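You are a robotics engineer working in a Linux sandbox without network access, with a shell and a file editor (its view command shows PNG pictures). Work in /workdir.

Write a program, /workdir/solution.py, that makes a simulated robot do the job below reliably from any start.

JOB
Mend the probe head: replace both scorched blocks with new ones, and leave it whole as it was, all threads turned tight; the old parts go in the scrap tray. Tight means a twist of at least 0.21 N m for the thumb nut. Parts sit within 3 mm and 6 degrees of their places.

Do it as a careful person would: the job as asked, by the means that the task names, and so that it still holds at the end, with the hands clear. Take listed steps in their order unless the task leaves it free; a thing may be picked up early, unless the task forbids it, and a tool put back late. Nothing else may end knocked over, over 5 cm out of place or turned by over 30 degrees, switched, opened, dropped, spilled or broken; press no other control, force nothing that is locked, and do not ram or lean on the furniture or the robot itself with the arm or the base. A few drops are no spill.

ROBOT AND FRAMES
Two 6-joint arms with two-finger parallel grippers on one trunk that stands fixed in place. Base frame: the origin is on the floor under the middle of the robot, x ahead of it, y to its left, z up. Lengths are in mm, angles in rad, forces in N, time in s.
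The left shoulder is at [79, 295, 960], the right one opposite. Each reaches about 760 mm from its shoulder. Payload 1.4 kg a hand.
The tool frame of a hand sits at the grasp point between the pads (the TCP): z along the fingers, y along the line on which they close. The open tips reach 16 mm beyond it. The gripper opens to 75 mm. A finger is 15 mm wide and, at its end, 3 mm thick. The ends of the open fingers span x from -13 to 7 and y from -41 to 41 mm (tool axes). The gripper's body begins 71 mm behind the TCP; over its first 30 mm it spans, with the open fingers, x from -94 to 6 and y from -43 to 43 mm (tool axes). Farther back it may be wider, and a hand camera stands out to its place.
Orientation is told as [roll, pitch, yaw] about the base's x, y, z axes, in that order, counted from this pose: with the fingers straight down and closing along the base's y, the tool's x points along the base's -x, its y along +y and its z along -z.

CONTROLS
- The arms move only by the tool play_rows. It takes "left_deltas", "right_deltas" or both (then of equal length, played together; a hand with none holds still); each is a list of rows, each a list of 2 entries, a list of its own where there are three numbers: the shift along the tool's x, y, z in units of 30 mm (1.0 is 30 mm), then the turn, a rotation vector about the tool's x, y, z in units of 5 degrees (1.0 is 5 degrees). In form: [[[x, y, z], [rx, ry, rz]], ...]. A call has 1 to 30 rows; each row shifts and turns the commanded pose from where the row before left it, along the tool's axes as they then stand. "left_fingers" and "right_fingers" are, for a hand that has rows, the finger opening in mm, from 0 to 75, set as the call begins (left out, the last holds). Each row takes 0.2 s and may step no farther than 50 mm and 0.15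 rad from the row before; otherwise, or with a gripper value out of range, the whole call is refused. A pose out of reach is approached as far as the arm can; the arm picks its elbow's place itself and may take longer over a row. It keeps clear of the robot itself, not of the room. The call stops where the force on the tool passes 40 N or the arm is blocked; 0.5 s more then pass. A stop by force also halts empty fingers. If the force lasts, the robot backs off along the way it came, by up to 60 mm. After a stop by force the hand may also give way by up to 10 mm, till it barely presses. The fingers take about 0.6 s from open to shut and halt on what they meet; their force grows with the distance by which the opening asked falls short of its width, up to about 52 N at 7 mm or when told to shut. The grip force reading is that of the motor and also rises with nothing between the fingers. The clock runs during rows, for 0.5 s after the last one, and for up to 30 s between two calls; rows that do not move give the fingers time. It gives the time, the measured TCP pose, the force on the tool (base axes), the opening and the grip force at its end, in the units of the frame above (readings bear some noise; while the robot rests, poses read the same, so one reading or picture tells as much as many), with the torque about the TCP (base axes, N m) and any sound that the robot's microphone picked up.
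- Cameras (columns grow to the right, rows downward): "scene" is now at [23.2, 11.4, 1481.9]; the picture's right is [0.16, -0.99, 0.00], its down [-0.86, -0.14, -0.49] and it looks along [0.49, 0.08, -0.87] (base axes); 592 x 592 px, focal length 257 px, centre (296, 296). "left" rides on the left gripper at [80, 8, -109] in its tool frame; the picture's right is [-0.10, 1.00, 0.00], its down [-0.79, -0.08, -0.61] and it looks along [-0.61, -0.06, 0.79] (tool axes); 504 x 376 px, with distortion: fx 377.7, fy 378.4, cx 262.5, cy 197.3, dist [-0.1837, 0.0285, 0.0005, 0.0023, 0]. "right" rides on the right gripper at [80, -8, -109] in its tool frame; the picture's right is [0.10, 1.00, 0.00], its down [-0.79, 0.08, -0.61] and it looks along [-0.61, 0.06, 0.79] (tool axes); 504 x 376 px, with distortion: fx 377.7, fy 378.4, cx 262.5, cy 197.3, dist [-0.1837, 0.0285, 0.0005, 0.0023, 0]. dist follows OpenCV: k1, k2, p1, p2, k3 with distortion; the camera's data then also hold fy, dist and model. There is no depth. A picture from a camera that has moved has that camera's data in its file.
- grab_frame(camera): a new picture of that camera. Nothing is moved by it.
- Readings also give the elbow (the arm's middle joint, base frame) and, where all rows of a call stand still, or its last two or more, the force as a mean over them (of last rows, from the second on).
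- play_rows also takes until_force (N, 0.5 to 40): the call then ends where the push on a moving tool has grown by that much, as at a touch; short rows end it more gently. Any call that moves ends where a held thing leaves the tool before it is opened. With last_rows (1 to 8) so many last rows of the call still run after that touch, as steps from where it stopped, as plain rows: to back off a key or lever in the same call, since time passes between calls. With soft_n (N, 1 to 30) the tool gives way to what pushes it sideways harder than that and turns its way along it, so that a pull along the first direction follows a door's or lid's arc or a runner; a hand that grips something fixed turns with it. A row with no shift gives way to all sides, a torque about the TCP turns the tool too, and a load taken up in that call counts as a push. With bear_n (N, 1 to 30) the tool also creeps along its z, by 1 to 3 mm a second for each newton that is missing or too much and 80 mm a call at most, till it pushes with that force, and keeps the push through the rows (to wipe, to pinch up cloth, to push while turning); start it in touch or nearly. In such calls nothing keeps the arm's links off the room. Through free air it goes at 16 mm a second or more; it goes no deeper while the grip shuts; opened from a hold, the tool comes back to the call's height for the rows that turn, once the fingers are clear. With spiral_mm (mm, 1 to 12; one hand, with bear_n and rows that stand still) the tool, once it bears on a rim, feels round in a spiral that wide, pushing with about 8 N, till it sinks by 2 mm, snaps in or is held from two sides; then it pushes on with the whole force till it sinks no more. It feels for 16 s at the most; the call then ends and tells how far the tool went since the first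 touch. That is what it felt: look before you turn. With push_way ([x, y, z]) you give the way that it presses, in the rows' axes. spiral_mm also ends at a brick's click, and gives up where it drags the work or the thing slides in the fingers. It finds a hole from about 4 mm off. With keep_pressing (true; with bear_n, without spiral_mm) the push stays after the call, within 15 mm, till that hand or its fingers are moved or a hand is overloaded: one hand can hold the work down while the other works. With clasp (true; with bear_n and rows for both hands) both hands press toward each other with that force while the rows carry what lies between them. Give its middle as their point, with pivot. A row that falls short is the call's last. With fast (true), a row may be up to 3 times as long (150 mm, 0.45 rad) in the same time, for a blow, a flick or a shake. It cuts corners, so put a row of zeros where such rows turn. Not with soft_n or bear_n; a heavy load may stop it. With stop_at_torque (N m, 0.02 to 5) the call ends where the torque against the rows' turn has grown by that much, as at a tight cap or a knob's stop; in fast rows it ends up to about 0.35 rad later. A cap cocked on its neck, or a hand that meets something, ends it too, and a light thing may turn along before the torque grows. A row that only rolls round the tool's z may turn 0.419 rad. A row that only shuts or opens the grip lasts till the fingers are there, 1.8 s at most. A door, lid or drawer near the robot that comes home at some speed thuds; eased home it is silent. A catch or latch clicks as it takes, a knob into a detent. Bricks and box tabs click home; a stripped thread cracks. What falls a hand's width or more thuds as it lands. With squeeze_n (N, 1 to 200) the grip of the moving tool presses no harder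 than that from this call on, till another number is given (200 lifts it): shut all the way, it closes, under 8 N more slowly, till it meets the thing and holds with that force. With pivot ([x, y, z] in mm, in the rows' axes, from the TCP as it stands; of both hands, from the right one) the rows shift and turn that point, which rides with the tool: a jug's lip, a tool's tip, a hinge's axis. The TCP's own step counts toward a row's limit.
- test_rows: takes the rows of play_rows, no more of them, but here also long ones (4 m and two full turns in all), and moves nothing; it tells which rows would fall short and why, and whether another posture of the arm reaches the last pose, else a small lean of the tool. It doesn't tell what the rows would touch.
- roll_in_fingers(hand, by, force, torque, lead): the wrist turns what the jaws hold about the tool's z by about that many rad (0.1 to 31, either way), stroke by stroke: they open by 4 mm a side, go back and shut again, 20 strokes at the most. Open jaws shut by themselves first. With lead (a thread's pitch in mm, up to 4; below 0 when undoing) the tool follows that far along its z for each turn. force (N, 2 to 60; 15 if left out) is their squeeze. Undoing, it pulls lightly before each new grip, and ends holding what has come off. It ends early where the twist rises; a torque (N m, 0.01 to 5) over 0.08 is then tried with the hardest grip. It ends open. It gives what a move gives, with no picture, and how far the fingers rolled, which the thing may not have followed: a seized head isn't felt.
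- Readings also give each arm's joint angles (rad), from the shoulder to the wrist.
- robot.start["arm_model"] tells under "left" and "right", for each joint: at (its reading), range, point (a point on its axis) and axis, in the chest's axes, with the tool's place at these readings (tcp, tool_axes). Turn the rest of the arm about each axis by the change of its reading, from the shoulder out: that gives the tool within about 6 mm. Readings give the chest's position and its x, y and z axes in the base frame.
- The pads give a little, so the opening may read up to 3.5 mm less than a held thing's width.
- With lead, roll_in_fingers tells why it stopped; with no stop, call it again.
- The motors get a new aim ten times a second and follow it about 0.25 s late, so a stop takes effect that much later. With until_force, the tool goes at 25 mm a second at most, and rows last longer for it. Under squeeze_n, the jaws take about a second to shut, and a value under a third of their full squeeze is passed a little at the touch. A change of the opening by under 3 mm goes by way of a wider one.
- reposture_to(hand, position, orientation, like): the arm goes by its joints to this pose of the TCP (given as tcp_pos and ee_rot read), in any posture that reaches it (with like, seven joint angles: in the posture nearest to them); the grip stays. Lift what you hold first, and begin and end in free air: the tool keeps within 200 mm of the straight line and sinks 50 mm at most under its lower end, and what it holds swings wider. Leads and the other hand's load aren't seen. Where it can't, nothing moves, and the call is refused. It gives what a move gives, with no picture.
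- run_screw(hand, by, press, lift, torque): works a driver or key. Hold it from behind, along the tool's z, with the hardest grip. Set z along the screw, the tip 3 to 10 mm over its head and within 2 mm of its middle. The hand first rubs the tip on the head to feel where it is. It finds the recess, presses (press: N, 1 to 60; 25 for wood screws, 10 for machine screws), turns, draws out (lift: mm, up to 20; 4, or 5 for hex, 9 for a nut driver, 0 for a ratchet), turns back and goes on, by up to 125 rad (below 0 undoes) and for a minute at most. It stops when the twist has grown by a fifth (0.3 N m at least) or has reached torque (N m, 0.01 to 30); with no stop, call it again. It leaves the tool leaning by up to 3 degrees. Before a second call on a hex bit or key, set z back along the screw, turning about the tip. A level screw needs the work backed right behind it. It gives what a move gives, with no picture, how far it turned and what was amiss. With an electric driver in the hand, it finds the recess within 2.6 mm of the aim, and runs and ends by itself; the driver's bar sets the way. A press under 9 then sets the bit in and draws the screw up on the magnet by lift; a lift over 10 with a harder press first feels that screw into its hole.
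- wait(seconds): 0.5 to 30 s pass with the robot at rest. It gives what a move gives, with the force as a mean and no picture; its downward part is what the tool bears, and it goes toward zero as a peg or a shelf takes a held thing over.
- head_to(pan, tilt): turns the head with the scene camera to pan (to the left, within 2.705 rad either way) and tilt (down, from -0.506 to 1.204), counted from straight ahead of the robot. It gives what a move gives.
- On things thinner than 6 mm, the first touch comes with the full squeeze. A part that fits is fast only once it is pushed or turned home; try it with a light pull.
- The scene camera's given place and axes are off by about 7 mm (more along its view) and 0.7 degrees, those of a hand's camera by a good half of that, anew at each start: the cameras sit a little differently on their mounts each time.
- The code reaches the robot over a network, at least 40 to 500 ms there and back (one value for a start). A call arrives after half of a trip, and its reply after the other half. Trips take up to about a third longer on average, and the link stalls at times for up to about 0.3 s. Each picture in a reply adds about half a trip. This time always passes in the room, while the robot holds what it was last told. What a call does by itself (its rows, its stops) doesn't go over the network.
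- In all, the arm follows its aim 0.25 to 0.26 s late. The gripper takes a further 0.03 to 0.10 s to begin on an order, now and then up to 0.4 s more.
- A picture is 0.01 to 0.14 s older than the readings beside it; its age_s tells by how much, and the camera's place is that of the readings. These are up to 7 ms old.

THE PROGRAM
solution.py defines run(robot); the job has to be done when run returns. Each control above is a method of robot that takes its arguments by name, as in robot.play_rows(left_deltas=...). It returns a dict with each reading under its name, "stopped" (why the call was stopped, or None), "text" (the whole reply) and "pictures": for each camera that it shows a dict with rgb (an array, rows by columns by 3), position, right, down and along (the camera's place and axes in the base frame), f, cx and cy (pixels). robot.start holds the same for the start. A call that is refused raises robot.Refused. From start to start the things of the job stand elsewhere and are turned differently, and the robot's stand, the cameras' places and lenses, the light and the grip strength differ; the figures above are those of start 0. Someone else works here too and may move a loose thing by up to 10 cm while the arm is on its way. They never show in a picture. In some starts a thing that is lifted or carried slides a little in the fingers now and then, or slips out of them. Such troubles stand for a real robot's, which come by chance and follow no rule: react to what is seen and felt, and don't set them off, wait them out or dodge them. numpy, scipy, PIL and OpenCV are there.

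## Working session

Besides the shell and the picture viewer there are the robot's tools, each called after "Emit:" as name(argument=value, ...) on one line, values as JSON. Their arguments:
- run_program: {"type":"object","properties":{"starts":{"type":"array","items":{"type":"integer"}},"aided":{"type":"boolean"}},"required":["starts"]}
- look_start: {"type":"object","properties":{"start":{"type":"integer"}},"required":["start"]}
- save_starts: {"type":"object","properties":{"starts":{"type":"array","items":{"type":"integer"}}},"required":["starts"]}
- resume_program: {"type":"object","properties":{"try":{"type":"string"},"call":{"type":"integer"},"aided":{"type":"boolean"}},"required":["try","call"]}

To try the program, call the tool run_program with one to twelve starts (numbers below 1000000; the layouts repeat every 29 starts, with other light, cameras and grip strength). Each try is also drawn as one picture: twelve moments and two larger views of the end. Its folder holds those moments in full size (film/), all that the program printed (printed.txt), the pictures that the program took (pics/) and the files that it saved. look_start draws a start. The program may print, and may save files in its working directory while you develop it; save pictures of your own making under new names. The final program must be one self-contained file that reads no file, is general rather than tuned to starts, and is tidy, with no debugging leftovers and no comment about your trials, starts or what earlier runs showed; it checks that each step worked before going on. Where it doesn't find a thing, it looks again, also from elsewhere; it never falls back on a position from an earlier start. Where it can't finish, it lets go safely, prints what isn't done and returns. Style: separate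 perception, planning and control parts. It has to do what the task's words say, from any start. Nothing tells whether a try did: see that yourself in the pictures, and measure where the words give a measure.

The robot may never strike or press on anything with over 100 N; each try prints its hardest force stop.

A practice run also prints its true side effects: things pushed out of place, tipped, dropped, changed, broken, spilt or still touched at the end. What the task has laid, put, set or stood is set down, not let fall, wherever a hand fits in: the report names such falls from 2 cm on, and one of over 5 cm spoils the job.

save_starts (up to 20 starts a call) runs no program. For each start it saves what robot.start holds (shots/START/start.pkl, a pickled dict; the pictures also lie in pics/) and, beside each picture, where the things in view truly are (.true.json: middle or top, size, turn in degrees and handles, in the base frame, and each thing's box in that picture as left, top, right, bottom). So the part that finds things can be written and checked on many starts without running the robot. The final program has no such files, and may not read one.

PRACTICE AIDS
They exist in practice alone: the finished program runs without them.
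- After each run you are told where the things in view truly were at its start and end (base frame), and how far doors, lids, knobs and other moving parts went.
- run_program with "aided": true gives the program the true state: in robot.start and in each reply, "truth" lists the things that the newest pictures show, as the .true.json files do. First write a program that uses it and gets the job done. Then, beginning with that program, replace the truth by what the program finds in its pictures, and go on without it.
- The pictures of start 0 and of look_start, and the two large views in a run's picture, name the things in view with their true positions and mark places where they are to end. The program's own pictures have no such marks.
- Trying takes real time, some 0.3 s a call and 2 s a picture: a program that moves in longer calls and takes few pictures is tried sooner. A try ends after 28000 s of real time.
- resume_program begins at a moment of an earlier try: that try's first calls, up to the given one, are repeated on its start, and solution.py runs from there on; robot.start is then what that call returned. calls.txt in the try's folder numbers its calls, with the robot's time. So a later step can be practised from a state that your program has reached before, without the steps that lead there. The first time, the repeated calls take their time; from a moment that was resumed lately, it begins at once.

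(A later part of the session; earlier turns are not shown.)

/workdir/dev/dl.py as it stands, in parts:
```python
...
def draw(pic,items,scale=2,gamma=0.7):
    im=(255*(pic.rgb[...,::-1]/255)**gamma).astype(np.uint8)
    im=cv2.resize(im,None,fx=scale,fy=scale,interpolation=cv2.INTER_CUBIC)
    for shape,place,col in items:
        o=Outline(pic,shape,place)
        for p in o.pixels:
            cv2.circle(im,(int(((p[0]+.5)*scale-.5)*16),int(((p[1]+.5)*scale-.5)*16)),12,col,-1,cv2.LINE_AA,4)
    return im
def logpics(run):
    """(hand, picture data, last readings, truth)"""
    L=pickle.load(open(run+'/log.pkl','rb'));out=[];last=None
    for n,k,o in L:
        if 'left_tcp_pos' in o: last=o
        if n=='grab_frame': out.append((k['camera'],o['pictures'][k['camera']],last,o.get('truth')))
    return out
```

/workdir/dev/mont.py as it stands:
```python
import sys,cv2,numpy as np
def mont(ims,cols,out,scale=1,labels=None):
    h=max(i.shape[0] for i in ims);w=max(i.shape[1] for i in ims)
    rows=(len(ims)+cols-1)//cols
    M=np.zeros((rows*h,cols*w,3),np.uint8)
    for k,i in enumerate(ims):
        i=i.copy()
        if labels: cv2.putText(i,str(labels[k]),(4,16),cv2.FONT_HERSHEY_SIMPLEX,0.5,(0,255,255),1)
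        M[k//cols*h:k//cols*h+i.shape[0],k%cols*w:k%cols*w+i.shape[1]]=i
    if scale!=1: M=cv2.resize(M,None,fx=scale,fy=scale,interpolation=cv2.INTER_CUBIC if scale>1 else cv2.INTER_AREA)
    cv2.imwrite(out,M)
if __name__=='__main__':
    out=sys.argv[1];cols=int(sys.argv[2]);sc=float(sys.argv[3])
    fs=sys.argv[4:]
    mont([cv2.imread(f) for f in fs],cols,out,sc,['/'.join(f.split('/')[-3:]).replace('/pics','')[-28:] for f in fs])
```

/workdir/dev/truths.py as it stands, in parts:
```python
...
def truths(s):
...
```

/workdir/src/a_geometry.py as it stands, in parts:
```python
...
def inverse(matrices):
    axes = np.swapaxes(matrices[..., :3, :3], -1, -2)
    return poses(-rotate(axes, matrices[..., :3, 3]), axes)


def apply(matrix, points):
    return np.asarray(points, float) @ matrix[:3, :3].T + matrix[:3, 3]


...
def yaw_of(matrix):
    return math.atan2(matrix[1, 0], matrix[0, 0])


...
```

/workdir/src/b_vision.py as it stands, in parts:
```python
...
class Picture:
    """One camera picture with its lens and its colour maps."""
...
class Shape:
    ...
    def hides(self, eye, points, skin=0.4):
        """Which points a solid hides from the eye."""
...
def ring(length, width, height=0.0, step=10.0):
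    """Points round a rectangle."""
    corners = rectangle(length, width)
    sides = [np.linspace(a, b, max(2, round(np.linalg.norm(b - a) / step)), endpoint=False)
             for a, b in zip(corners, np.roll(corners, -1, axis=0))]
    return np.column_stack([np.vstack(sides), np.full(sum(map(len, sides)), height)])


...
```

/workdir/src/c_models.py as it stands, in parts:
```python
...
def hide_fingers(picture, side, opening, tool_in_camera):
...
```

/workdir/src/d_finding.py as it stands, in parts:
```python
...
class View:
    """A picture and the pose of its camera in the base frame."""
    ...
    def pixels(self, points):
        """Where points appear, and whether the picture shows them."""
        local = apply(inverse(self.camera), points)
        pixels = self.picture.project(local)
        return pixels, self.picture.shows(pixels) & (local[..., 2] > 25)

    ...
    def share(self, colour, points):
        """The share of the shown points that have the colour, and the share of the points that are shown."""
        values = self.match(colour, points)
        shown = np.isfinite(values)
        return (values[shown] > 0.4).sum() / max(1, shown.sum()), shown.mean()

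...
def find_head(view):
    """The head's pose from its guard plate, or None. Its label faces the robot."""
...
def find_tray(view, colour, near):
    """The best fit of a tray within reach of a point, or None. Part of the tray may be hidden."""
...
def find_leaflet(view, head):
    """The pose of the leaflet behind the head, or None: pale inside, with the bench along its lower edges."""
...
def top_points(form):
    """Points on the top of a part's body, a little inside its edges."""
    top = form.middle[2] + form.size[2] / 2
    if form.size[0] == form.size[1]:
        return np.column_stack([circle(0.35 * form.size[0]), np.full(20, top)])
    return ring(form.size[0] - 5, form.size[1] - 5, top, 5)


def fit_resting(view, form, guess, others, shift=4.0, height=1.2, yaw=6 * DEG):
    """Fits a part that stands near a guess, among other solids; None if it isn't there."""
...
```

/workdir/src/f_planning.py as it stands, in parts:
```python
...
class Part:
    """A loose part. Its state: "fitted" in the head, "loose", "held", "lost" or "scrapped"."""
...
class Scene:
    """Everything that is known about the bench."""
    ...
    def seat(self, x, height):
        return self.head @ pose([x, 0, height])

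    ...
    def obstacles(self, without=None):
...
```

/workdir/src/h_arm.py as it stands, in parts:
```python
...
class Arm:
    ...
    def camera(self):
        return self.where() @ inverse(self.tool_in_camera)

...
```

```bash
cd /workdir && cat src/i_skills.py
```

```text
# =============================================================================
# Control, part 2: going places and looking
# =============================================================================


class Looker:
    """The two arms and the head camera, with what they have found out about the bench."""

    def __init__(self, robot):
        self.link = Link(robot)
        self.arms = {side: Arm(self.link, side) for side in ("left", "right")}
        self.models = [arm.model for arm in self.arms.values()]
        self.scene = None

    def draw_in(self, arm, swing=PARK_SWING):
        """Parks an arm before anything is known: straight back toward its shoulder, then round."""
        outward = arm.where()[:2, 3] - arm.model.linkage.shoulder[:2]
        now = math.atan2(outward[1], outward[0]) * math.copysign(1, arm.model.linkage.shoulder[1])
        back, parked = park_pose(arm.model, now), park_pose(arm.model, swing)
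        stop = arm.follow(np.concatenate([sweep(arm.model, arm.where(), back), sweep(arm.model, back, parked)]))
        if stop:
            raise Trouble(f"the {arm.side} arm could not be drawn in: {stop}")
        arm.parked = swing == PARK_SWING

    def park(self, arm):
        if not arm.parked:
            self.go(arm, park_pose(arm.model))
            arm.parked = True

    def travel(self, arm, goal, fingers=None):
        for other in self.arms.values():
            if other is not arm:
                self.park(other)
        self.go(arm, goal, fingers)

    def go(self, arm, goal, fingers=None):
        space = Space(arm.model, self.scene, max(arm.opening(), fingers or 0), arm.load, arm.hold)
        way = space.route(arm.where(), goal, 24 if arm.load else 36)
        if way is None:
            raise Trouble(f"there is no free way for the {arm.side} hand")
        arm.anchor()
        self.check(arm, arm.follow(way, fingers=fingers))

    def check(self, arm, stop):
        if arm.load and not arm.holds():
            part, arm.load = arm.load, None
            part.place, part.state = arm.where() @ arm.hold, "lost"
            raise Trouble(f"the {part.name} slipped out of the fingers")
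        if stop:
            raise Trouble(f"the {arm.side} hand was stopped: {stop}")

    def overview(self, pan, tilt=1.0):
        """A view of the head camera, with the robot's own mount masked."""
        self.link.call("head_to", pan=float(pan), tilt=float(tilt))
        picture = self.link.picture("scene")
        view = View(picture, picture.given_pose)
        mask = np.zeros(picture.hidden.shape, np.uint8)
        cv2.fillPoly(mask, [view.pixels(ring(170, 830, 897) + [80, 0, 0])[0].astype(np.int32)], 1)
        picture.hidden = mask > 0
        return view

    def survey(self):
        """Finds the head, the trays, the leaflet and the bare bench, with the arms in two places if need be."""
        views = []
        for swing, pans in ((PARK_SWING, (0.0,)), (-45 * DEG, (0.0, -0.7, 0.7)), (PARK_SWING, (-0.7, 0.7))):
            for arm in self.arms.values():
                self.draw_in(arm, swing)
            for pan in pans:
                views.append(self.overview(pan))
                if self.read_overviews(views):
                    break
            if self.read_overviews(views[-1:]):
                break
        for arm in self.arms.values():
            if not arm.parked:
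                self.draw_in(arm)
        if self.scene is None or len(self.scene.trays) < 2:
            raise Trouble("the probe head or a tray is not to be seen")

    def read_overviews(self, views):
        """Adds to the scene what the views show. Tells whether everything has been found."""
        if self.scene is None:
            head = find_head(views[-1])
            if head is None:
                return False
            self.scene = Scene(head)
        else:
            views = views[-1:]
        scene = self.scene
        for view in views:
            scene.bench.add(view)
            for colour in TRAYS.keys() - scene.trays.keys():
                fit = find_tray(view, colour, scene.head[:3, 3])
                if fit:
                    scene.trays[colour] = on_bench(fit.place)
            if scene.leaflet is None:
                scene.leaflet = find_leaflet(view, scene.head)
        return len(scene.trays) == 2 and scene.leaflet is not None

    def look(self, arm, without=None):
        """A view of a hand's camera. Where it shows the head, the hand's pose is corrected by it."""
        picture, scene = arm.picture(), self.scene
        shape = scene.landmark(without)
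        if arm.load:
            shape.add(arm.load.form.shape, inverse(scene.head) @ arm.where() @ arm.hold, only_hiding=True)
        hint = None if arm.calibrated else find_head(View(picture, arm.camera()))
        fixed = arm.fix_on(picture, shape, scene.head, hint)
        view = View(picture, arm.camera())
        view.fixed = fixed
        return view

    def view_pose(self, models, point, distance, unlike=()):
        """The best arm and pose from which to see a point, turned away from some earlier poses."""
        choices = []
        for model in models:
            tools, costs = viewpoints(model, self.scene, point, distance)
            for other in unlike:
                costs = costs + np.maximum(1.6 - np.linalg.norm(tools[:, :3, :3] - other[:3, :3], axis=(1, 2)), 0) * 2
            costs = costs + self.effort(model.side, tools)
            choices.append((costs.min(), model.side, tools[costs.argmin()]))
        cost, side, tool = min(choices, key=lambda choice: choice[0])
        if not np.isfinite(cost):
            raise Trouble("no hand can get a view of that place")
        return self.arms[side], tool

    def effort(self, side, tools):
        """A small cost for the way that a hand has to go."""
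        arm = self.arms[side]
        joints = arm.model.linkage.solve(tools)[0]
        return 0.25 * np.abs(joints - arm.joints()).max(axis=-1) + 0.3 * arm.parked

    def calibrate(self, arm):
        """Lets a hand find itself by two pictures of the head, before it first goes near anything."""
        seen, fixes = [], 0
        while not arm.calibrated:
            if len(seen) == 5:
                raise Trouble(f"the {arm.side} camera does not find the head")
            point = self.scene.head[:3, 3] + UP * 30
            seen.append(self.view_pose([arm.model], point, 230 if fixes else 290, seen)[1])
            self.travel(arm, seen[-1], FULL_OPENING)
            fixes += self.look(arm).fixed
            arm.calibrated = fixes == 2

    def inspect(self, point, distance=240, unlike=(), without=None):
        """Goes and looks at a point with the hand that suits best. Gives the view and that hand's pose."""
        arm = self.view_pose(self.models, point, distance, unlike)[0]
        self.calibrate(arm)
        tool = self.view_pose([arm.model], point, distance, unlike)[1]
        self.travel(arm, tool, FULL_OPENING)
        return self.look(arm, without), tool

    def see_tray(self, colour, view):
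        """Renews a tray's pose from a view. Tells whether the view shows it."""
        place = self.scene.trays[colour]
        fit = fit_tray(view, colour, place) or find_tray(view, colour, place[:3, 3])
        if fit:
            self.scene.trays[colour] = on_bench(fit.place)
        return bool(fit)

    def see_part(self, part, view):
        """Renews a loose part's pose from a view, also if it has been moved. Tells whether the view shows it."""
        scene = self.scene
        others = scene.obstacles(part)
        fit = fit_resting(view, part.form, part.place, others)
        if fit is None and part.state != "fitted":
            known = [other.place[:2, 3] for other in scene.those(part.kind, "fitted", "loose", "scrapped")
                     if other is not part]
            fits = [each for each in find_resting(view, part.form, scene.floor_at, others)
                    if all(np.linalg.norm(each.place[:2, 3] - point) > 15 for point in known)]
            fit = min(fits, key=lambda each: np.linalg.norm(each.place[:2, 3] - part.place[:2, 3]), default=None)
        if fit:
            part.place = upright(fit.place[:3, 3], yaw_of(fit.place))
        return bool(fit)

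    def search(self, part):
        """Looks for a part round the place where it last was."""
        middle = np.r_[part.place[:2, 3], BENCH_Z + 15]
        around = np.column_stack([circle(110, sides=6), np.zeros(6)])
        seen = []
        for offset in [np.zeros(3), np.zeros(3), *around]:
            try:
                view, tool = self.inspect(middle + offset, 280, seen[:1] if len(seen) == 1 else ())
            except Trouble as trouble:
                print(f"while looking for the {part.name}: {trouble}")
                continue
            seen.append(tool)
            if self.see_part(part, view):
                part.state = "loose"
                return
        raise Trouble(f"the {part.name} is not to be found")


# =============================================================================
# Control, part 3: handling the parts
# =============================================================================


class Handler(Looker):
    """Picks parts up, puts them down, and fits them to the head."""

    def choose_grip(self, part, targets, models, **limits):
        return best_hop(models, self.scene, part, targets, lambda grip: self.effort(grip.side, grip.tool), **limits)

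    def pick(self, part, targets, models=None, **limits):
        """Takes a part with a grip that suits one of the targets. Gives the arm, or None if there is no such grip."""
        looked_from = None
        for _ in range(6):
            grip = self.choose_grip(part, targets(), models or self.models, **limits)
            if grip is None:
                return None
            arm = self.arms[grip.side]
            if not arm.calibrated:
                self.calibrate(arm)
                continue
            if looked_from is not None and near_each_other(looked_from, grip.tool):
                self.take(arm, part, grip)
                return arm
            self.travel(arm, standoff(grip.tool, 36), grip.opening)
            view = self.look(arm, part)
            looked_from = grip.tool
            if not self.see_part(part, view):
                if part.state == "fitted":
                    raise Trouble(f"the {part.name} is not seen in its place")
                part.state = "lost"
                raise Trouble(f"the {part.name} is no longer where it was")
        raise Trouble(f"no grip on the {part.name} could be settled on")

    def take(self, arm, part, grip):
        """From just above a part: goes down round it, grips it and lifts it clear."""
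        above = shifted(grip.tool, UP * (part.form.height - part.form.middle[2] + 4))
        self.check(arm, arm.move(above, fingers=grip.opening))
        arm.settle(above, 1.2, 1.0 * DEG, 2, 3.0)
        stop = arm.nudge(UP * (grip.tool[2, 3] - arm.where()[2, 3] - 0.5), 8, until_force=14)
        if stop or arm.where()[2, 3] > grip.tool[2, 3] + 4:
            arm.move(above)
            raise Trouble(f"the fingers met something on their way down to the {part.name}")
        arm.settle(grip.tool, 1.5, 1.2 * DEG, 2, 0.7)
        arm.set_fingers(0)
        if not grip.width - 4.5 < arm.opening() < grip.opening - 1 + 2 * bool(grip.skew):
            found = arm.opening()
            arm.set_fingers(grip.opening)
            arm.move(above)
            raise Trouble(f"the fingers closed to {found:.0f} mm, which is not the {part.name}")
        self.grasped(arm, part, grip.width)
        self.lift(arm, 24 if part.seat is not None else 18)

    def grasped(self, arm, part, width):
        hold = inverse(arm.where()) @ part.place
        hold[1, 3] -= apply(hold, part.form.middle)[1]
        arm.load, arm.hold, arm.width = part, squared(hold), width
        part.state, part.secure = "held", False

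    def lift(self, arm, height):
        self.check(arm, arm.nudge(UP * height, 6))
        if arm.lag()[2] > 6:
            raise Trouble(f"the {arm.load.name} does not come up")

    def measure_hold(self, arm, view):
        hold = fit_held(view, arm.load.form, arm.where(), arm.hold)
        if hold is not None:
            arm.hold = hold
        return hold is not None

    def let_go(self, arm, state, rise=26):
        part = arm.load
        part.place, part.state = arm.where() @ arm.hold, state
        arm.load = None
        arm.set_fingers(arm.opening() + 9)
        arm.nudge(UP * rise, 9)
        arm.anchor()

    def put_down(self, arm, targets, is_free, state="loose"):
        """Sets the held part down on the best of the targets that a look shows to be free."""
        part = arm.load
        for _ in range(5):
            place = best_target(arm.model, self.scene, part, arm.hold, arm.width, targets())[0]
            if place is None:
                break
            self.travel(arm, shifted(place, UP * 18) @ inverse(arm.hold))
            view = self.look(arm)
            self.measure_hold(arm, view)
            if not is_free(view, place):
                continue
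            tool = place @ inverse(arm.hold)
            self.check(arm, arm.move(shifted(tool, UP * 5), 8))
            self.check(arm, arm.nudge(UP * (tool[2, 3] - arm.where()[2, 3] - 2.5), 4))
            self.let_go(arm, state)
            part.place = upright([*part.place[:2, 3], place[2, 3]], yaw_of(part.place))
            return
        raise Trouble(f"there is no place to set the {part.name} down")

    def bench_spots(self, part, near):
        if part.kind == "plate":
            return self.scene.free_spots(*PLATE_SIZE[:2], np.array([0, 15, -15, 35, -35, 60, -60, 90]) * DEG
                                         + math.pi * (part.place[:3, 0] @ self.scene.head[:3, 0] < 0), near)
        return self.scene.free_spots(36, 36, np.arange(0, 360, 30) * DEG, near)

    def set_aside(self, arm, near):
        """Stands the held part on the bare bench."""
        part = arm.load

        def is_bare(view, place):
            points = apply(place, ring(*part.form.size[:2] + 10, 0, 6))
            screen = Shape().add(part.form.shape, arm.where() @ arm.hold).add(self.scene.obstacles())
            bare, shown = view.share("bench", points[~screen.hides(view.camera[:3, 3], points, -2)].reshape(-1, 3))
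            if bare < 0.7 and shown > 0.2:
                self.scene.bench.block(place[:3, 3], 20)
            return bare >= 0.7 or not shown > 0.2

        self.put_down(arm, lambda: self.bench_spots(part, near), is_bare)

    def align(self, arm, place, heights=(14, 4)):
        """Holds the part just above a pose on the head, by what the camera shows of the part and of the head."""
        self.travel(arm, shifted(place, UP * heights[0]) @ inverse(arm.hold))
        for height in heights[1:] + heights[-1:]:
            view = self.look(arm)
            if not view.fixed:
                raise Trouble("the camera does not find the head under the hand")
            self.measure_hold(arm, view)
            arm.settle(shifted(place, UP * height) @ inverse(arm.hold), 0.5, 0.4 * DEG, 5, 1.5)
            self.check(arm, None)

    def height_of_load(self, arm):
        return (arm.where() @ arm.hold)[2, 3]

    def circle_round(self, arm, radius, swing=0.0):
        """Leads the command once round a small circle, swinging it to and fro about the upright."""
        angles = np.linspace(0, 2 * math.pi, 11)
        changes = np.zeros((len(angles) + 1, 6))
        changes[:-1, 0], changes[:-1, 1], changes[:-1, 5] = radius * np.cos(angles), radius * np.sin(angles), \
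            swing * np.sin(2 * angles)
        self.check(arm, arm.play(corrected(np.tile(arm.command, (len(changes), 1, 1)), changes)))

    def press_in(self, arm, seat, rim, swing):
        """Lowers the aligned part over a rim onto its seat, feeling round where it catches. Tells whether it sank."""
        sunk = seat[2, 3] + 2.0
        self.check(arm, arm.nudge(UP * (rim - 5.5 - self.height_of_load(arm)), 2.5))
        for radius in (2.0, 3.5, 5.0, 7.0, None):
            if arm.lag()[2] > -3.0:
                drop = seat[2, 3] - 3 - self.height_of_load(arm) - arm.lag()[2]
                self.check(arm, arm.nudge(UP * max(drop, -7), 2.5))
                if drop < -7 and arm.lag()[2] > -3.0:
                    self.check(arm, arm.nudge(UP * (drop + 7), 2.5))
            if self.height_of_load(arm) < sunk:
                return True
            if radius:
                self.check(arm, arm.nudge(UP * min(0, -arm.lag()[2] - 4) * -1 * 0))
                self.circle_round(arm, radius, swing * radius)
        return False


# =============================================================================
# Control, part 4: the thumb nuts
# =============================================================================

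STROKE_GRIP, LEAD = 20.0, PITCH / (2 * math.pi)


class Fitter(Handler):
    """Turns the thumb nuts, stroke by stroke about their studs."""

    def ready_strokes(self, nut):
        strokes = plan_strokes(self.models, self.scene, nut)
        if strokes is None:
            raise Trouble(f"no hand can turn the {nut.name}")
        arm = self.arms[strokes.side]
        self.calibrate(arm)
        return arm, plan_strokes([arm.model], self.scene, nut) or strokes

    def swing(self, arm, strokes, bottom, start, end, rise, fingers, **options):
        """Sets the fingers, then turns the hand about the nut from one yaw to another."""
        step = min(0.4, 24 / (240 * math.sin(strokes.tilt) + 1))
        shares = np.linspace(0, 1, math.ceil(abs(end - start) / step) + 1)[1:]
        way = strokes.tool(bottom + np.outer(shares, UP * rise), start + shares * (end - start))
        return arm.follow(way, 1, 0.42, fingers=fingers, fast=True, **options)

    def straddle(self, arm, strokes, nut, yaws):
        """Looks at the nut from each of the yaws, and goes down round it at the last. Gives its underside."""
        for yaw in yaws:
            self.travel(arm, standoff(strokes.tool(nut.place[:3, 3], yaw), 24), STROKE_OPENING)
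            view = self.look(arm, nut)
        rise = nut_rise(view, nut.seat, nut.place[2, 3] - nut.seat[2, 3])
        if rise is None:
            nut.state = "lost"
            raise Trouble(f"the {nut.name} is not on its stud")
        nut.place = shifted(nut.seat, UP * rise * (not nut.secure))
        tool = strokes.tool(nut.place[:3, 3], yaws[-1])
        self.check(arm, arm.move(shifted(tool, UP * 14), 12))
        self.check(arm, arm.move(tool, 7, until_force=14))
        arm.settle(tool, 1.2, 1.0 * DEG, 3)
        return nut.place[:3, 3].copy()

    def comes_up(self, arm):
        """Pulls lightly at the gripped nut. If it holds, the pull is taken back."""
        pulled = 0.0
        for step, limit in ((5.5, 3.0), (7.0, 4.0)):
            before = arm.lag()[2]
            stop = arm.nudge(UP * step, 4)
            pulled += step
            if stop:
                return False
            if arm.lag()[2] - max(before, 0) * (pulled == step) > limit:
                arm.nudge(-UP * pulled, 6)
                return False
        return True

    def unscrew(self, nut):
        """Turns a nut off its stud and stands it on the bench."""
        arm, strokes = self.ready_strokes(nut)
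        low, high = strokes.low, strokes.high
        bottom = self.straddle(arm, strokes, nut, (high, (low + high) / 2, low))
        nut.secure = False
        rise, top = LEAD * (high - low), self.scene.head[2, 3] + THREAD_TOP
        for _ in range(math.ceil(13 * PITCH / rise)):
            self.check(arm, self.swing(arm, strokes, bottom, low, high, rise, STROKE_GRIP))
            if arm.opening() < 24:
                raise Trouble(f"the fingers have lost the {nut.name}")
            bottom[2] = min(bottom[2] + rise, top + 0.5)
            nut.place = upright(bottom)
            if bottom[2] > top - 1.3 * PITCH:
                hold = inverse(arm.where()) @ nut.place
                if self.comes_up(arm):
                    nut.place = arm.where() @ hold
                    self.grasped(arm, nut, nut.form.size[0])
                    return self.set_aside(arm, nut.seat[:3, 3])
            self.check(arm, self.swing(arm, strokes, bottom, high, low, 0, STROKE_OPENING))
            arm.anchor()
        raise Trouble(f"the {nut.name} does not come off")
```

```bash
cd /workdir && cat dev/dl.py dev/plan1.py dev/rec.py dev/truths.py; ls runs; ls runs/013_start0 runs/014_start0
```

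```text
"""dev loader: executes src parts in one namespace"""
import glob,pickle,sys,json,time
for _f in sorted(glob.glob('/workdir/src/[a-z]_*.py')):
    exec(compile(open(_f).read(),_f,'exec'))
sys.path.insert(0,'/workdir/dev')
from mont import mont
np.set_printoptions(suppress=True,precision=2,linewidth=170)
def readpose(o,h): return pose(o[h+'_tcp_pos'],Rotation.from_euler('xyz',o[h+'_ee_rot']).as_matrix()@FINGERS_DOWN)
def draw(pic,items,scale=2,gamma=0.7):
    im=(255*(pic.rgb[...,::-1]/255)**gamma).astype(np.uint8)
    im=cv2.resize(im,None,fx=scale,fy=scale,interpolation=cv2.INTER_CUBIC)
    for shape,place,col in items:
        o=Outline(pic,shape,place)
        for p in o.pixels:
            cv2.circle(im,(int(((p[0]+.5)*scale-.5)*16),int(((p[1]+.5)*scale-.5)*16)),12,col,-1,cv2.LINE_AA,4)
    return im
def logpics(run):
    """(hand, picture data, last readings, truth)"""
    L=pickle.load(open(run+'/log.pkl','rb'));out=[];last=None
    for n,k,o in L:
        if 'left_tcp_pos' in o: last=o
        if n=='grab_frame': out.append((k['camera'],o['pictures'][k['camera']],last,o.get('truth')))
    return out
from truths import *
def models_of(s):
    d=pickle.load(open(f'/workdir/shots/{s}/start.pkl','rb'))
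    chest=pose(d["chest position"], Rotation.from_matrix(np.transpose(d["chest axes"])).as_matrix())
    return [ArmModel(h,Linkage(d['arm_model'][h],chest)) for h in('left','right')]
def scene_of(s):
    T=truths(s);up=lambda t,z=720:upright([*t['centre'][:2],z],t['yaw']*DEG)
    g=lambda n:[t for t in T if t['name']==n]
    S=Scene(up(g('guard plate')[0]))
    if g('leaflet'): S.leaflet=up(g('leaflet')[0])
    else: S.leaflet=S.head@pose([0,240,0])
    S.trays['red']=up(g('scrap tray')[0])
    if g('green spares tray'): S.trays['green']=up(g('green spares tray')[0])
    P=lambda n,k,x,z:Part(n,k,S.seat(x,z),S.seat(x,z))
    S.parts=[P('nutA','nut',-94,41),P('nutB','nut',94,41),P('plate','plate',0,33)]+[P(f'b{i}','old' if i%2==0 else 'new',x,8) for i,x in enumerate(SOCKET_X)]
    S.parts+=[Part('spare','new',up(t,724)) for t in g('probe block') if t['centre'][2]<745]
    L=apply(inverse(S.head),S.bench.cells)
    S.bench.set((L[...,1]>-200)&(L[...,1]<400)&(L[...,0]<470)&(S.bench.cells[...,0]>185))
    return S
def gs(g): return None if g is None else f"{g.side[0]} yaw{math.degrees(yaw_of(g.tool@pose(axes=FINGERS_DOWN))):.0f} t{math.degrees(math.acos(-g.tool[2,2])):.0f} w{g.width:.0f} sk{g.skew/DEG:.0f} c{g.cost:.1f}"
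if __name__=='__main__':
  for s in [int(a) for a in sys.argv[1:]] or range(29):
    M=models_of(s);S=scene_of(s);t0=time.time();out=[]
    for n in S.those('nut'):
        k=plan_strokes(M,S,n);out.append(k and f'{k.side[0]} t{k.tilt/DEG:.0f} {k.low/DEG:.0f}+{(k.high-k.low)/DEG:.0f}')
    t1=time.time()
    S.parts=S.parts[2:]
    pl=S.parts[0]
    out.append(gs(best_hop(M,S,pl,S.free_spots(224,52,np.array([0,20,-20,45,-45,90])*DEG,pl.place[:3,3]))))
    t2=time.time()
    S.parts=S.parts[1:]
    olds=S.those('old');S.parts=[p for p in S.parts if p.kind!='old']
    for p in S.those('new','loose'):
        seats=np.array([o.seat@upright([0,0,0],y) for o in olds for y in(0,math.pi)])
        g=best_hop(M,S,p,(seats,np.zeros(4)),straight_only=True)
        r=np.linalg.norm(p.place[:2,3]-[60,-300])
        if g is None: out.append(f'r{r:.0f} STAGE '+str(gs(best_hop(M,S,p,S.free_spots(34,34,np.arange(0,360,30)*DEG,S.head[:3,3])))))
        else: out.append(f'r{r:.0f} '+gs(g))
    print(s,' | '.join(map(str,out)),np.round([t1-t0,t2-t1,time.time()-t2],1))
"""dev: recording wrapper"""
import pickle
class Rec:
    def __init__(s,r): s.r=r;s.start=r.start;s.Refused=r.Refused;s.log=[('start',{},r.start)]
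    def __getattr__(s,n):
        def f(**k):
            o=getattr(s.r,n)(**k);s.log.append((n,k,o));return o
        return f
    def save(s): pickle.dump(s.log,open('log.pkl','wb'))
def extra(o):
    skip=('clock','left_','right_','chest','head pan','left joints','right joints')
    return ' | '.join(l for l in o['text'].split('\n') if not l.startswith(skip))
from dl import *
def truths(s):
    T={}
    for c in ['scene','left','right']:
        for t in json.load(open(f'/workdir/shots/{s}/pics/000_{c}.true.json'))['things']:
            if 'centre' in t: T[(t['name'],tuple(t['centre']))]=t
    for r in glob.glob(f'/workdir/runs/012_start{s}'):
        for h,dd,last,tr in logpics(r):
            for t in tr or []:
                if 'centre' in t: T[(t['name'],tuple(t['centre']))]=t
    return [T[k] for k in sorted(T)]
if __name__=='__main__':
  for s in range(29):
    out=[]
    for t in truths(s):
        if t['name'] in('thumb nut','scorched block'): continue
        if t['name']=='probe block' and t['centre'][2]>745: continue
        out.append(f"{t['name'][:7]} {int(t['centre'][0])},{int(t['centre'][1])},{t.get('yaw')}")
    print(s,' | '.join(out))
003_start0
004_start14
005_start23
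006_start1
006_start14
006_start4
007_start14
008_start14
009_start14
010_start14
011_start14
012_start0
012_start1
012_start10
012_start16
012_start2
012_start23
012_start3
012_start4
012_start5
012_start6
012_start7
012_start8
013_start0
013_start2
013_start23
013_start8
014_start0
015_start0
runs/013_start0:
calls.txt
ck_113.pkl
ck_129.pkl
ck_4.pkl
ck_54.pkl
film
film.png
log.pkl
notes.pkl
pics
printed.txt
solution.py
trace.txt

runs/014_start0:
calls.txt
ck_69.pkl
film
film.png
log.pkl
notes.pkl
pics
printed.txt
solution.py
trace.txt
```

View /workdir/start0/pics/000_scene.png

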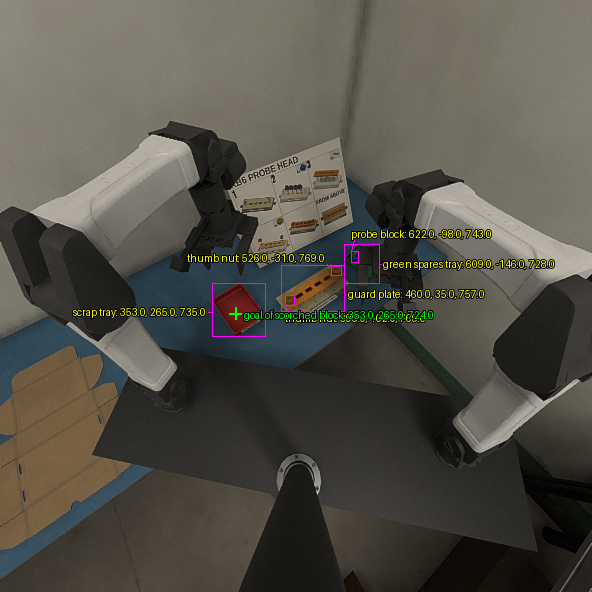

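```bash
cd /workdir && cat > dev/a_tmp.py <<'E'
from truths import *
for r in sorted(glob.glob('/workdir/runs/012_start*')):
    s=int(r.split('start')[1]);T=truths(s);g=lambda n:[t for t in T if t['name']==n]
    out=[];head=None;tr={};lf=None
    for h,dd,last,_ in logpics(r):
        if h!='scene': continue
        pic=Picture(dd);v=View(pic,pic.given_pose)
        mask = np.zeros(pic.hidden.shape, np.uint8)
        cv2.fillPoly(mask, [v.pixels(ring(170, 830, 897) + [80, 0, 0])[0].astype(np.int32)], 1);pic.hidden=mask>0
        H=find_head(v)
        if H is None: out.append('nohead');continue
        d=H[:2,3]-g('guard plate')[0]['centre'][:2]
        o=f'H{d.round()}'
        for c,n in(('red','scrap tray'),('green','green spares tray')):
            f=find_tray(v,c,H[:3,3]);o+=f' {c[0]}'+('-' if not f else str((f.place[:2,3]-g(n)[0]['centre'][:2]-d).round()) if g(n) else '?')
        L=find_leaflet(v,H);o+=' L'+('-' if L is None else str((L[:2,3]-g('leaflet')[0]['centre'][:2]-d).round()) if g('leaflet') else '?')
        out.append(o)
    print(s,' | '.join(out))
E
cd dev && time python a_tmp.py
```

```text
0 H[14. -7.] r[-2.  2.] g[ 3. -3.] L? | H[11. -8.] r[-1.  0.] g[ 4. -3.] L? | H[11. -8.] r[-1.  0.] g[ 4. -3.] L?
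1 H[-8. -3.] r[-2. -2.] g[-3.  2.] L[-1.  0.] | H[-8. -3.] r[-1. -1.] g[-2.  2.] L[-0. -0.] | H[-8. -2.] r[-1. -1.] g[-2.  2.] L[-6. -0.]
10 H[3. 6.] r[-4. -1.] g? L? | H[3. 7.] r[-3. -2.] g? L? | H[3. 7.] r[-3. -2.] g? L?
16 H[ 1. 14.] r[ 4. -4.] g[-7.  4.] L[ 7. -1.] | H[ 6. 12.] r[ 4. -3.] g[-6.  4.] L[ 6. -1.] | H[ 7. 12.] r[ 4. -3.] g[-6.  3.] L[ 6. -1.]
2 H[1. 9.] r[ 0. -0.] g[-2.  2.] L? | H[1. 9.] r[-0. -1.] g[-3.  2.] L? | H[1. 9.] r[-0. -1.] g[-2.  2.] L?
23 H[3. 4.] r[-4. -4.] g[-3.  3.] L[-0.  3.] | H[5. 9.] r[-3. -4.] g- L[-1.  3.] | H[5. 9.] r[-3. -4.] g[-3.  4.] L[-1.  2.]
3 H[5. 4.] r[-2. -2.] g[1. 3.] L[-2.  0.] | H[5. 4.] r[-2. -2.] g[-0.  3.] L[-1.  0.] | H[5. 4.] r[-2. -2.] g[-0.  3.] L[-1.  0.]
4 H[ 8. -2.] r[-1.  1.] g[ 1. -0.] L[-5.  0.] | H[ 9. -2.] r[-1.  1.] g[ 1. -1.] L[-6.  1.] | H[ 9. -2.] r[-0.  2.] g[ 0. -0.] L[-7.  1.]
5 H[ -1. -18.] r- g? L[-6. -1.] | H[ -1. -19.] r- g? L[-11.  -2.] | H[ -1. -19.] r- g? L[-11.  -2.]
6 H[0. 1.] r[ 1. -0.] g? L[-5.  0.] | H[1. 1.] r[2. 2.] g? L[-4. -0.] | H[1. 1.] r[2. 1.] g? L[-5. -0.]
7 H[-5.  0.] r[-2.  3.] g[1. 0.] L[-14.   3.] | H[-6. -0.] r[-1.  3.] g[ 2. -0.] L[-13.   3.] | H[-6. -0.] r[-1.  3.] g[1. 0.] L[-13.   3.]
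8 H[ 4. -4.] r[-3.  0.] g[ 4. -1.] L[-9.  0.] | H[ 2. -5.] r[-3.  1.] g[ 4. -0.] L[-8.  0.] | H[ 2. -5.] r[-2.  1.] g[ 3. -0.] L[-8.  0.]
real	1m2.724s
user	1m5.818s
sys	0m6.137s
```

```bash
cd /workdir && grep -n "LOOK" runs/013_start0/trace.txt | tail -12; sed -n '/\[114\]/,$p' runs/013_start0/trace.txt | cut -c1-220 | head -40
```

```text
57:[57] LOOK r calibrate<ready_strokes<unscrew fixed=True [ 11.2 -14.7  -4.5] [-1.28  2.46  1.59]
59:[60] LOOK r calibrate<ready_strokes<unscrew fixed=True [ 2.8 -5.3 -5.3] [-0.73  0.89 -0.27]
61:[62] LOOK r straddle<unscrew fixed=True [-0.9 -0.5  1. ] [-0.07  0.43 -0.11]
63:[64] LOOK r straddle<unscrew fixed=True [1.9 0.7 0.5] [ 0.27  0.05 -0.17]
65:[66] LOOK r straddle<unscrew fixed=True [-0.  -0.8  1. ] [ 0.34 -0.35  0.13]
108:[109] LOOK r put_down<set_aside<unscrew fixed=True [ 1.9  3.7 -0.4] [ 0.19 -0.02  0.13]
116:[116] LOOK l pick<remove_plate fixed=True [-0.9 -1.1  0.6] [-0.11  0.32 -0.07]
125:[125] LOOK l put_down<set_aside<remove_plate fixed=True [0.1 0.1 0.1] [-0.1  -0.04  0.05]
132:[131] LOOK l inspect fixed=True [-1.  -1.6 -2. ] [ 0.08  0.03 -0.04]
134:[133] LOOK l inspect fixed=True [ 1.1 -0.3 -0.1] [ 0.09 -0.01  0.03]
137:[136] LOOK r inspect fixed=True [0.1 0.5 0.3] [ 0.29 -0.04  0.24]
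140:[139] LOOK l inspect fixed=True [ 0.3 -0.6  0.4] [-0.23 -0.08 -0.34]
[114] t=265.8 r follow<go<park<travel<pick<remove_plate n=14 f=None tcp [  67.9 -445.4  268.8] lag [0.3 0.6 1.2] [ 0.2 -0.1 -0.2] F [-0.8, 0.9, -1.7] Tz 0.04 w 36.3  
[115] t=269.2 l follow<go<travel<pick<remove_plate n=14 f=64.0 tcp [-2.4 -5.8 91.4] lag [ 2.2  6.  -3.1] [ 0.1  0.3 -0.3] F [-4.8, 2.8, 0.1] Tz -0.01 w 63.6  
[116] LOOK l pick<remove_plate fixed=True [-0.9 -1.1  0.6] [-0.11  0.32 -0.07]
[117] t=270.7 l move<take<pick<remove_plate n=2 f=64.0 tcp [-2.3 -4.2 62.6] lag [ 3.4  3.6 -1.9] [ 0.1 -0.1  0. ] F [3.2, -2.1, -1.4] Tz 0.01 w 63.6  
[118] t=271.5 l nudge<settle<take<pick<remove_plate n=1 f=None tcp [-3.3  1.3 62.2] lag [ 3.2  2.1 -3.2] [ 0.1 -0.2 -0.1] F [-3.0, 1.2, 0.8] Tz 0.05 w 63.6  
[119] t=272.5 l nudge<take<pick<remove_plate n=2 f=None tcp [-2.8  2.2 53.1] lag [ 2.2  2.  -4.2] [ 0.2 -0.1 -0.1] F [-0.9, 0.1, 1.0] Tz 0.05 w 63.6  
[120] t=273.3 l nudge<settle<take<pick<remove_plate n=1 f=None tcp [-2.7  1.4 51.1] lag [ 1.9  1.4 -2.6] [ 0.2 -0.  -0.1] F [-3.2, 1.8, 0.5] Tz -0.01 w 63.6  
[121] t=274.1 l nudge<settle<take<pick<remove_plate n=1 f=None tcp [-1.6  0.6 52.4] lag [ 1.4  2.  -2.5] [0.4 0.1 0. ] F [1.3, -0.6, 0.0] Tz 0.0 w 63.6  
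[122] t=275.6 l set_fingers<take<pick<remove_plate n=1 f=0 tcp [-1.5  0.  52.7] lag [ 1.8  2.5 -2.8] [ 0.2 -0.2 -0.1] F [-3.2, 1.6, 0.1] Tz 0.03 w 51.4  
[123] t=277.0 l nudge<lift<take<pick<remove_plate n=4 f=None tcp [-1.1 -0.9 73.2] lag [2.1 3.2 0.7] [ 0.1 -0.3 -0. ] F [0.1, 0.0, -2.9] Tz 0.01 w 51.4 load [ 0.8 -0.9 53.6] 
[124] t=280.3 l follow<go<travel<put_down<set_aside<remove_plate n=13 f=None tcp [-32.7 119.3  39.7] lag [ 1.  -0.  -2.2] [-0.1  0.2 -0.2] F [-3.4, 2.0, -0.7] Tz 0.02 w 51.4 load [-30.7 119.3  20.2] 
[125] LOOK l put_down<set_aside<remove_plate fixed=True [0.1 0.1 0.1] [-0.1  -0.04  0.05]
[126] t=281.8 l move<put_down<set_aside<remove_plate n=2 f=None tcp [-32.7 120.1  28.2] lag [ 0.4 -0.4 -4.4] [-0.3  0.1 -0. ] F [1.8, -0.9, -1.0] Tz 0.04 w 51.4 load [-30.6 120.1   9.4] 
[127] t=283.0 l nudge<put_down<set_aside<remove_plate n=3 f=None tcp [-32.8 119.8  18.2] lag [ 0.7 -0.2 -6.2] [-0.4 -0.  -0. ] F [-5.2, 3.0, 4.7] Tz 0.04 w 51.4 load [-30.7 119.8  -0.7] 
[128] t=284.0 l set_fingers<let_go<put_down<set_aside<remove_plate n=1 f=60.4 tcp [-33.2 119.7  17.4] lag [ 1.  -0.4 -5.4] [-0.3 -0.2 -0.1] F [1.3, -0.5, 6.6] Tz 0.07 w 60.3  
[129] t=285.1 l nudge<let_go<put_down<set_aside<remove_plate n=3 f=None tcp [-32.  119.8  38.4] lag [ 0.1  0.2 -0.5] [-0.3  0.2  0. ] F [4.4, -1.9, -2.1] Tz 0.03 w 60.3  
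CHECKPOINT plate call 129
[130] t=288.1 l follow<go<travel<inspect n=11 f=75.0 tcp [ -1.1   1.6 123.4] lag [1.2 0.9 0.7] [ 0.3 -0.  -0.1] F [3.4, -2.5, -0.8] Tz 0.02 w 75.1  
[131] LOOK l inspect fixed=True [-1.  -1.6 -2. ] [ 0.08  0.03 -0.04]
[132] t=291.3 l follow<go<travel<inspect n=11 f=75.0 tcp [-41.2   0.4  78.1] lag [-0.3 -0.3 -1.5] [-0.1 -0.   0.6] F [-3.2, 2.1, 0.6] Tz -0.02 w 75.1  
[133] LOOK l inspect fixed=True [ 1.1 -0.3 -0.1] [ 0.09 -0.01  0.03]
[134] t=294.7 l follow<go<park<travel<inspect n=13 f=None tcp [-405.1   31.1  269.6] lag [0.5 1.8 0.4] [-0.1  0.   0.2] F [0.4, 0.0, 0.4] Tz 0.04 w 75.1  
[135] t=300.0 r follow<go<travel<inspect n=23 f=75.0 tcp [31.1 -1.2 76.4] lag [-1.1 -0.7 -0.6] [-0.1 -0.   0.5] F [-2.8, -2.2, 0.7] Tz 0.0 w 75.1  
[136] LOOK r inspect fixed=True [0.1 0.5 0.3] [ 0.29 -0.04  0.24]
[137] t=305.4 r follow<go<park<travel<inspect n=23 f=None tcp [  70.2 -444.2  272.9] lag [-2.3  1.3 -3. ] [ 0.7  0.1 -0.2] F [2.2, -0.3, 1.4] Tz 0.02 w 75.1  
[138] t=308.9 l follow<go<travel<inspect n=14 f=75.0 tcp [ 2.1  3.9 98.3] lag [-2.   2.5 -3.3] [-0.1  0.5  0.2] F [-4.3, 1.4, 1.6] Tz -0.01 w 75.1  
[139] LOOK l inspect fixed=True [ 0.3 -0.6  0.4] [-0.23 -0.08 -0.34]
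```

```bash
cd /workdir && cat > dev/a_tmp.py <<'E'
from truths import *
L=pickle.load(open('/workdir/runs/013_start0/log.pkl','rb'));N=pickle.load(open('/workdir/runs/013_start0/notes.pkl','rb'))
ims=[]
for n in (131,133,136,139):
    k=N[n];o=L[k['i']][2];pic=Picture(o['pictures'][k['side']]);hide_fingers(pic,k['side'],k['opening'],k['tic']);v=View(pic,k['camera'])
    S=Scene(k['head']);S.trays=k['trays']
    S.parts=[Part(f'b{i}','new',S.seat(x,8),S.seat(x,8)) for i,x in enumerate(SOCKET_X)]
    items=[]
    for p in S.parts:
        oth=S.obstacles(p);pts=apply(p.place,top_points(p.form));pts=pts[~oth.hides(v.camera[:3,3],pts)]
        sh={c:np.round(v.share(c,pts),2) for c in('blue','brown')}
        kind='new' if sh['blue'][0]>sh['brown'][0] else 'old'
        f=fit_resting(v,FORMS[kind],p.place,oth)
        print(n,p.name,sh,f and ((inverse(p.seat)@f.place)[:3,3].round(1),round(yaw_of(inverse(p.seat)@f.place)/DEG,1),round(f.support,2)))
        if f: items.append((FORMS[kind].shape,inverse(v.camera)@f.place,(0,255,0)))
    ims.append(draw(pic,items,1.5))
cv2.imwrite('/workdir/v/a.png',np.vstack([np.hstack(ims[:2]),np.hstack(ims[2:])]))
E
cd dev && python a_tmp.py
```

```text
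131 b0 {'blue': array([0., 1.]), 'brown': array([0.22, 1.  ])} None
131 b1 {'blue': array([0.94, 1.  ]), 'brown': array([0., 1.])} (array([-0.1, -3.7,  0. ]), 0.6, 0.57)
131 b2 {'blue': array([0., 1.]), 'brown': array([1., 1.])} (array([-0.4, -0.1, -0.5]), -0.3, 0.66)
131 b3 {'blue': array([0.87, 0.83]), 'brown': array([0.  , 0.83])} None
133 b0 {'blue': array([0., 1.]), 'brown': array([1., 1.])} (array([ 1.1, -0. , -0.9]), 0.5, 0.77)
133 b1 {'blue': array([0.94, 1.  ]), 'brown': array([0., 1.])} (array([ 1. , -0. , -1.3]), -0.0, 0.8)
133 b2 {'blue': array([0., 1.]), 'brown': array([0.94, 1.  ])} (array([ 0.5,  0. , -0.8]), -0.1, 0.76)
133 b3 {'blue': array([0.88, 1.  ]), 'brown': array([0.06, 1.  ])} (array([ 0.5,  0. , -0.9]), -0.1, 0.8)
136 b0 {'blue': array([0., 1.]), 'brown': array([0.28, 1.  ])} None
136 b1 {'blue': array([0.89, 1.  ]), 'brown': array([0., 1.])} (array([ 0.4, -0. , -1. ]), -0.1, 0.73)
136 b2 {'blue': array([0., 1.]), 'brown': array([0.94, 1.  ])} (array([ 0.4, -0.1, -1.4]), 0.3, 0.74)
136 b3 {'blue': array([1., 1.]), 'brown': array([0., 1.])} (array([1.2, 0.1, 0.1]), -0.8, 0.86)
139 b0 {'blue': array([0.  , 0.78]), 'brown': array([0.93, 0.78])} (array([-0.8,  0.8, -1.5]), -0.6, 0.67)
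139 b1 {'blue': array([0.94, 1.  ]), 'brown': array([0., 1.])} (array([-0.2,  0.5, -1.2]), -0.6, 0.67)
139 b2 {'blue': array([0., 1.]), 'brown': array([1., 1.])} (array([-0.1,  0.7, -1.5]), -0.1, 0.68)
139 b3 {'blue': array([0.89, 1.  ]), 'brown': array([0., 1.])} (array([ 0.3,  0.5, -1.6]), 0.2, 0.52)
```

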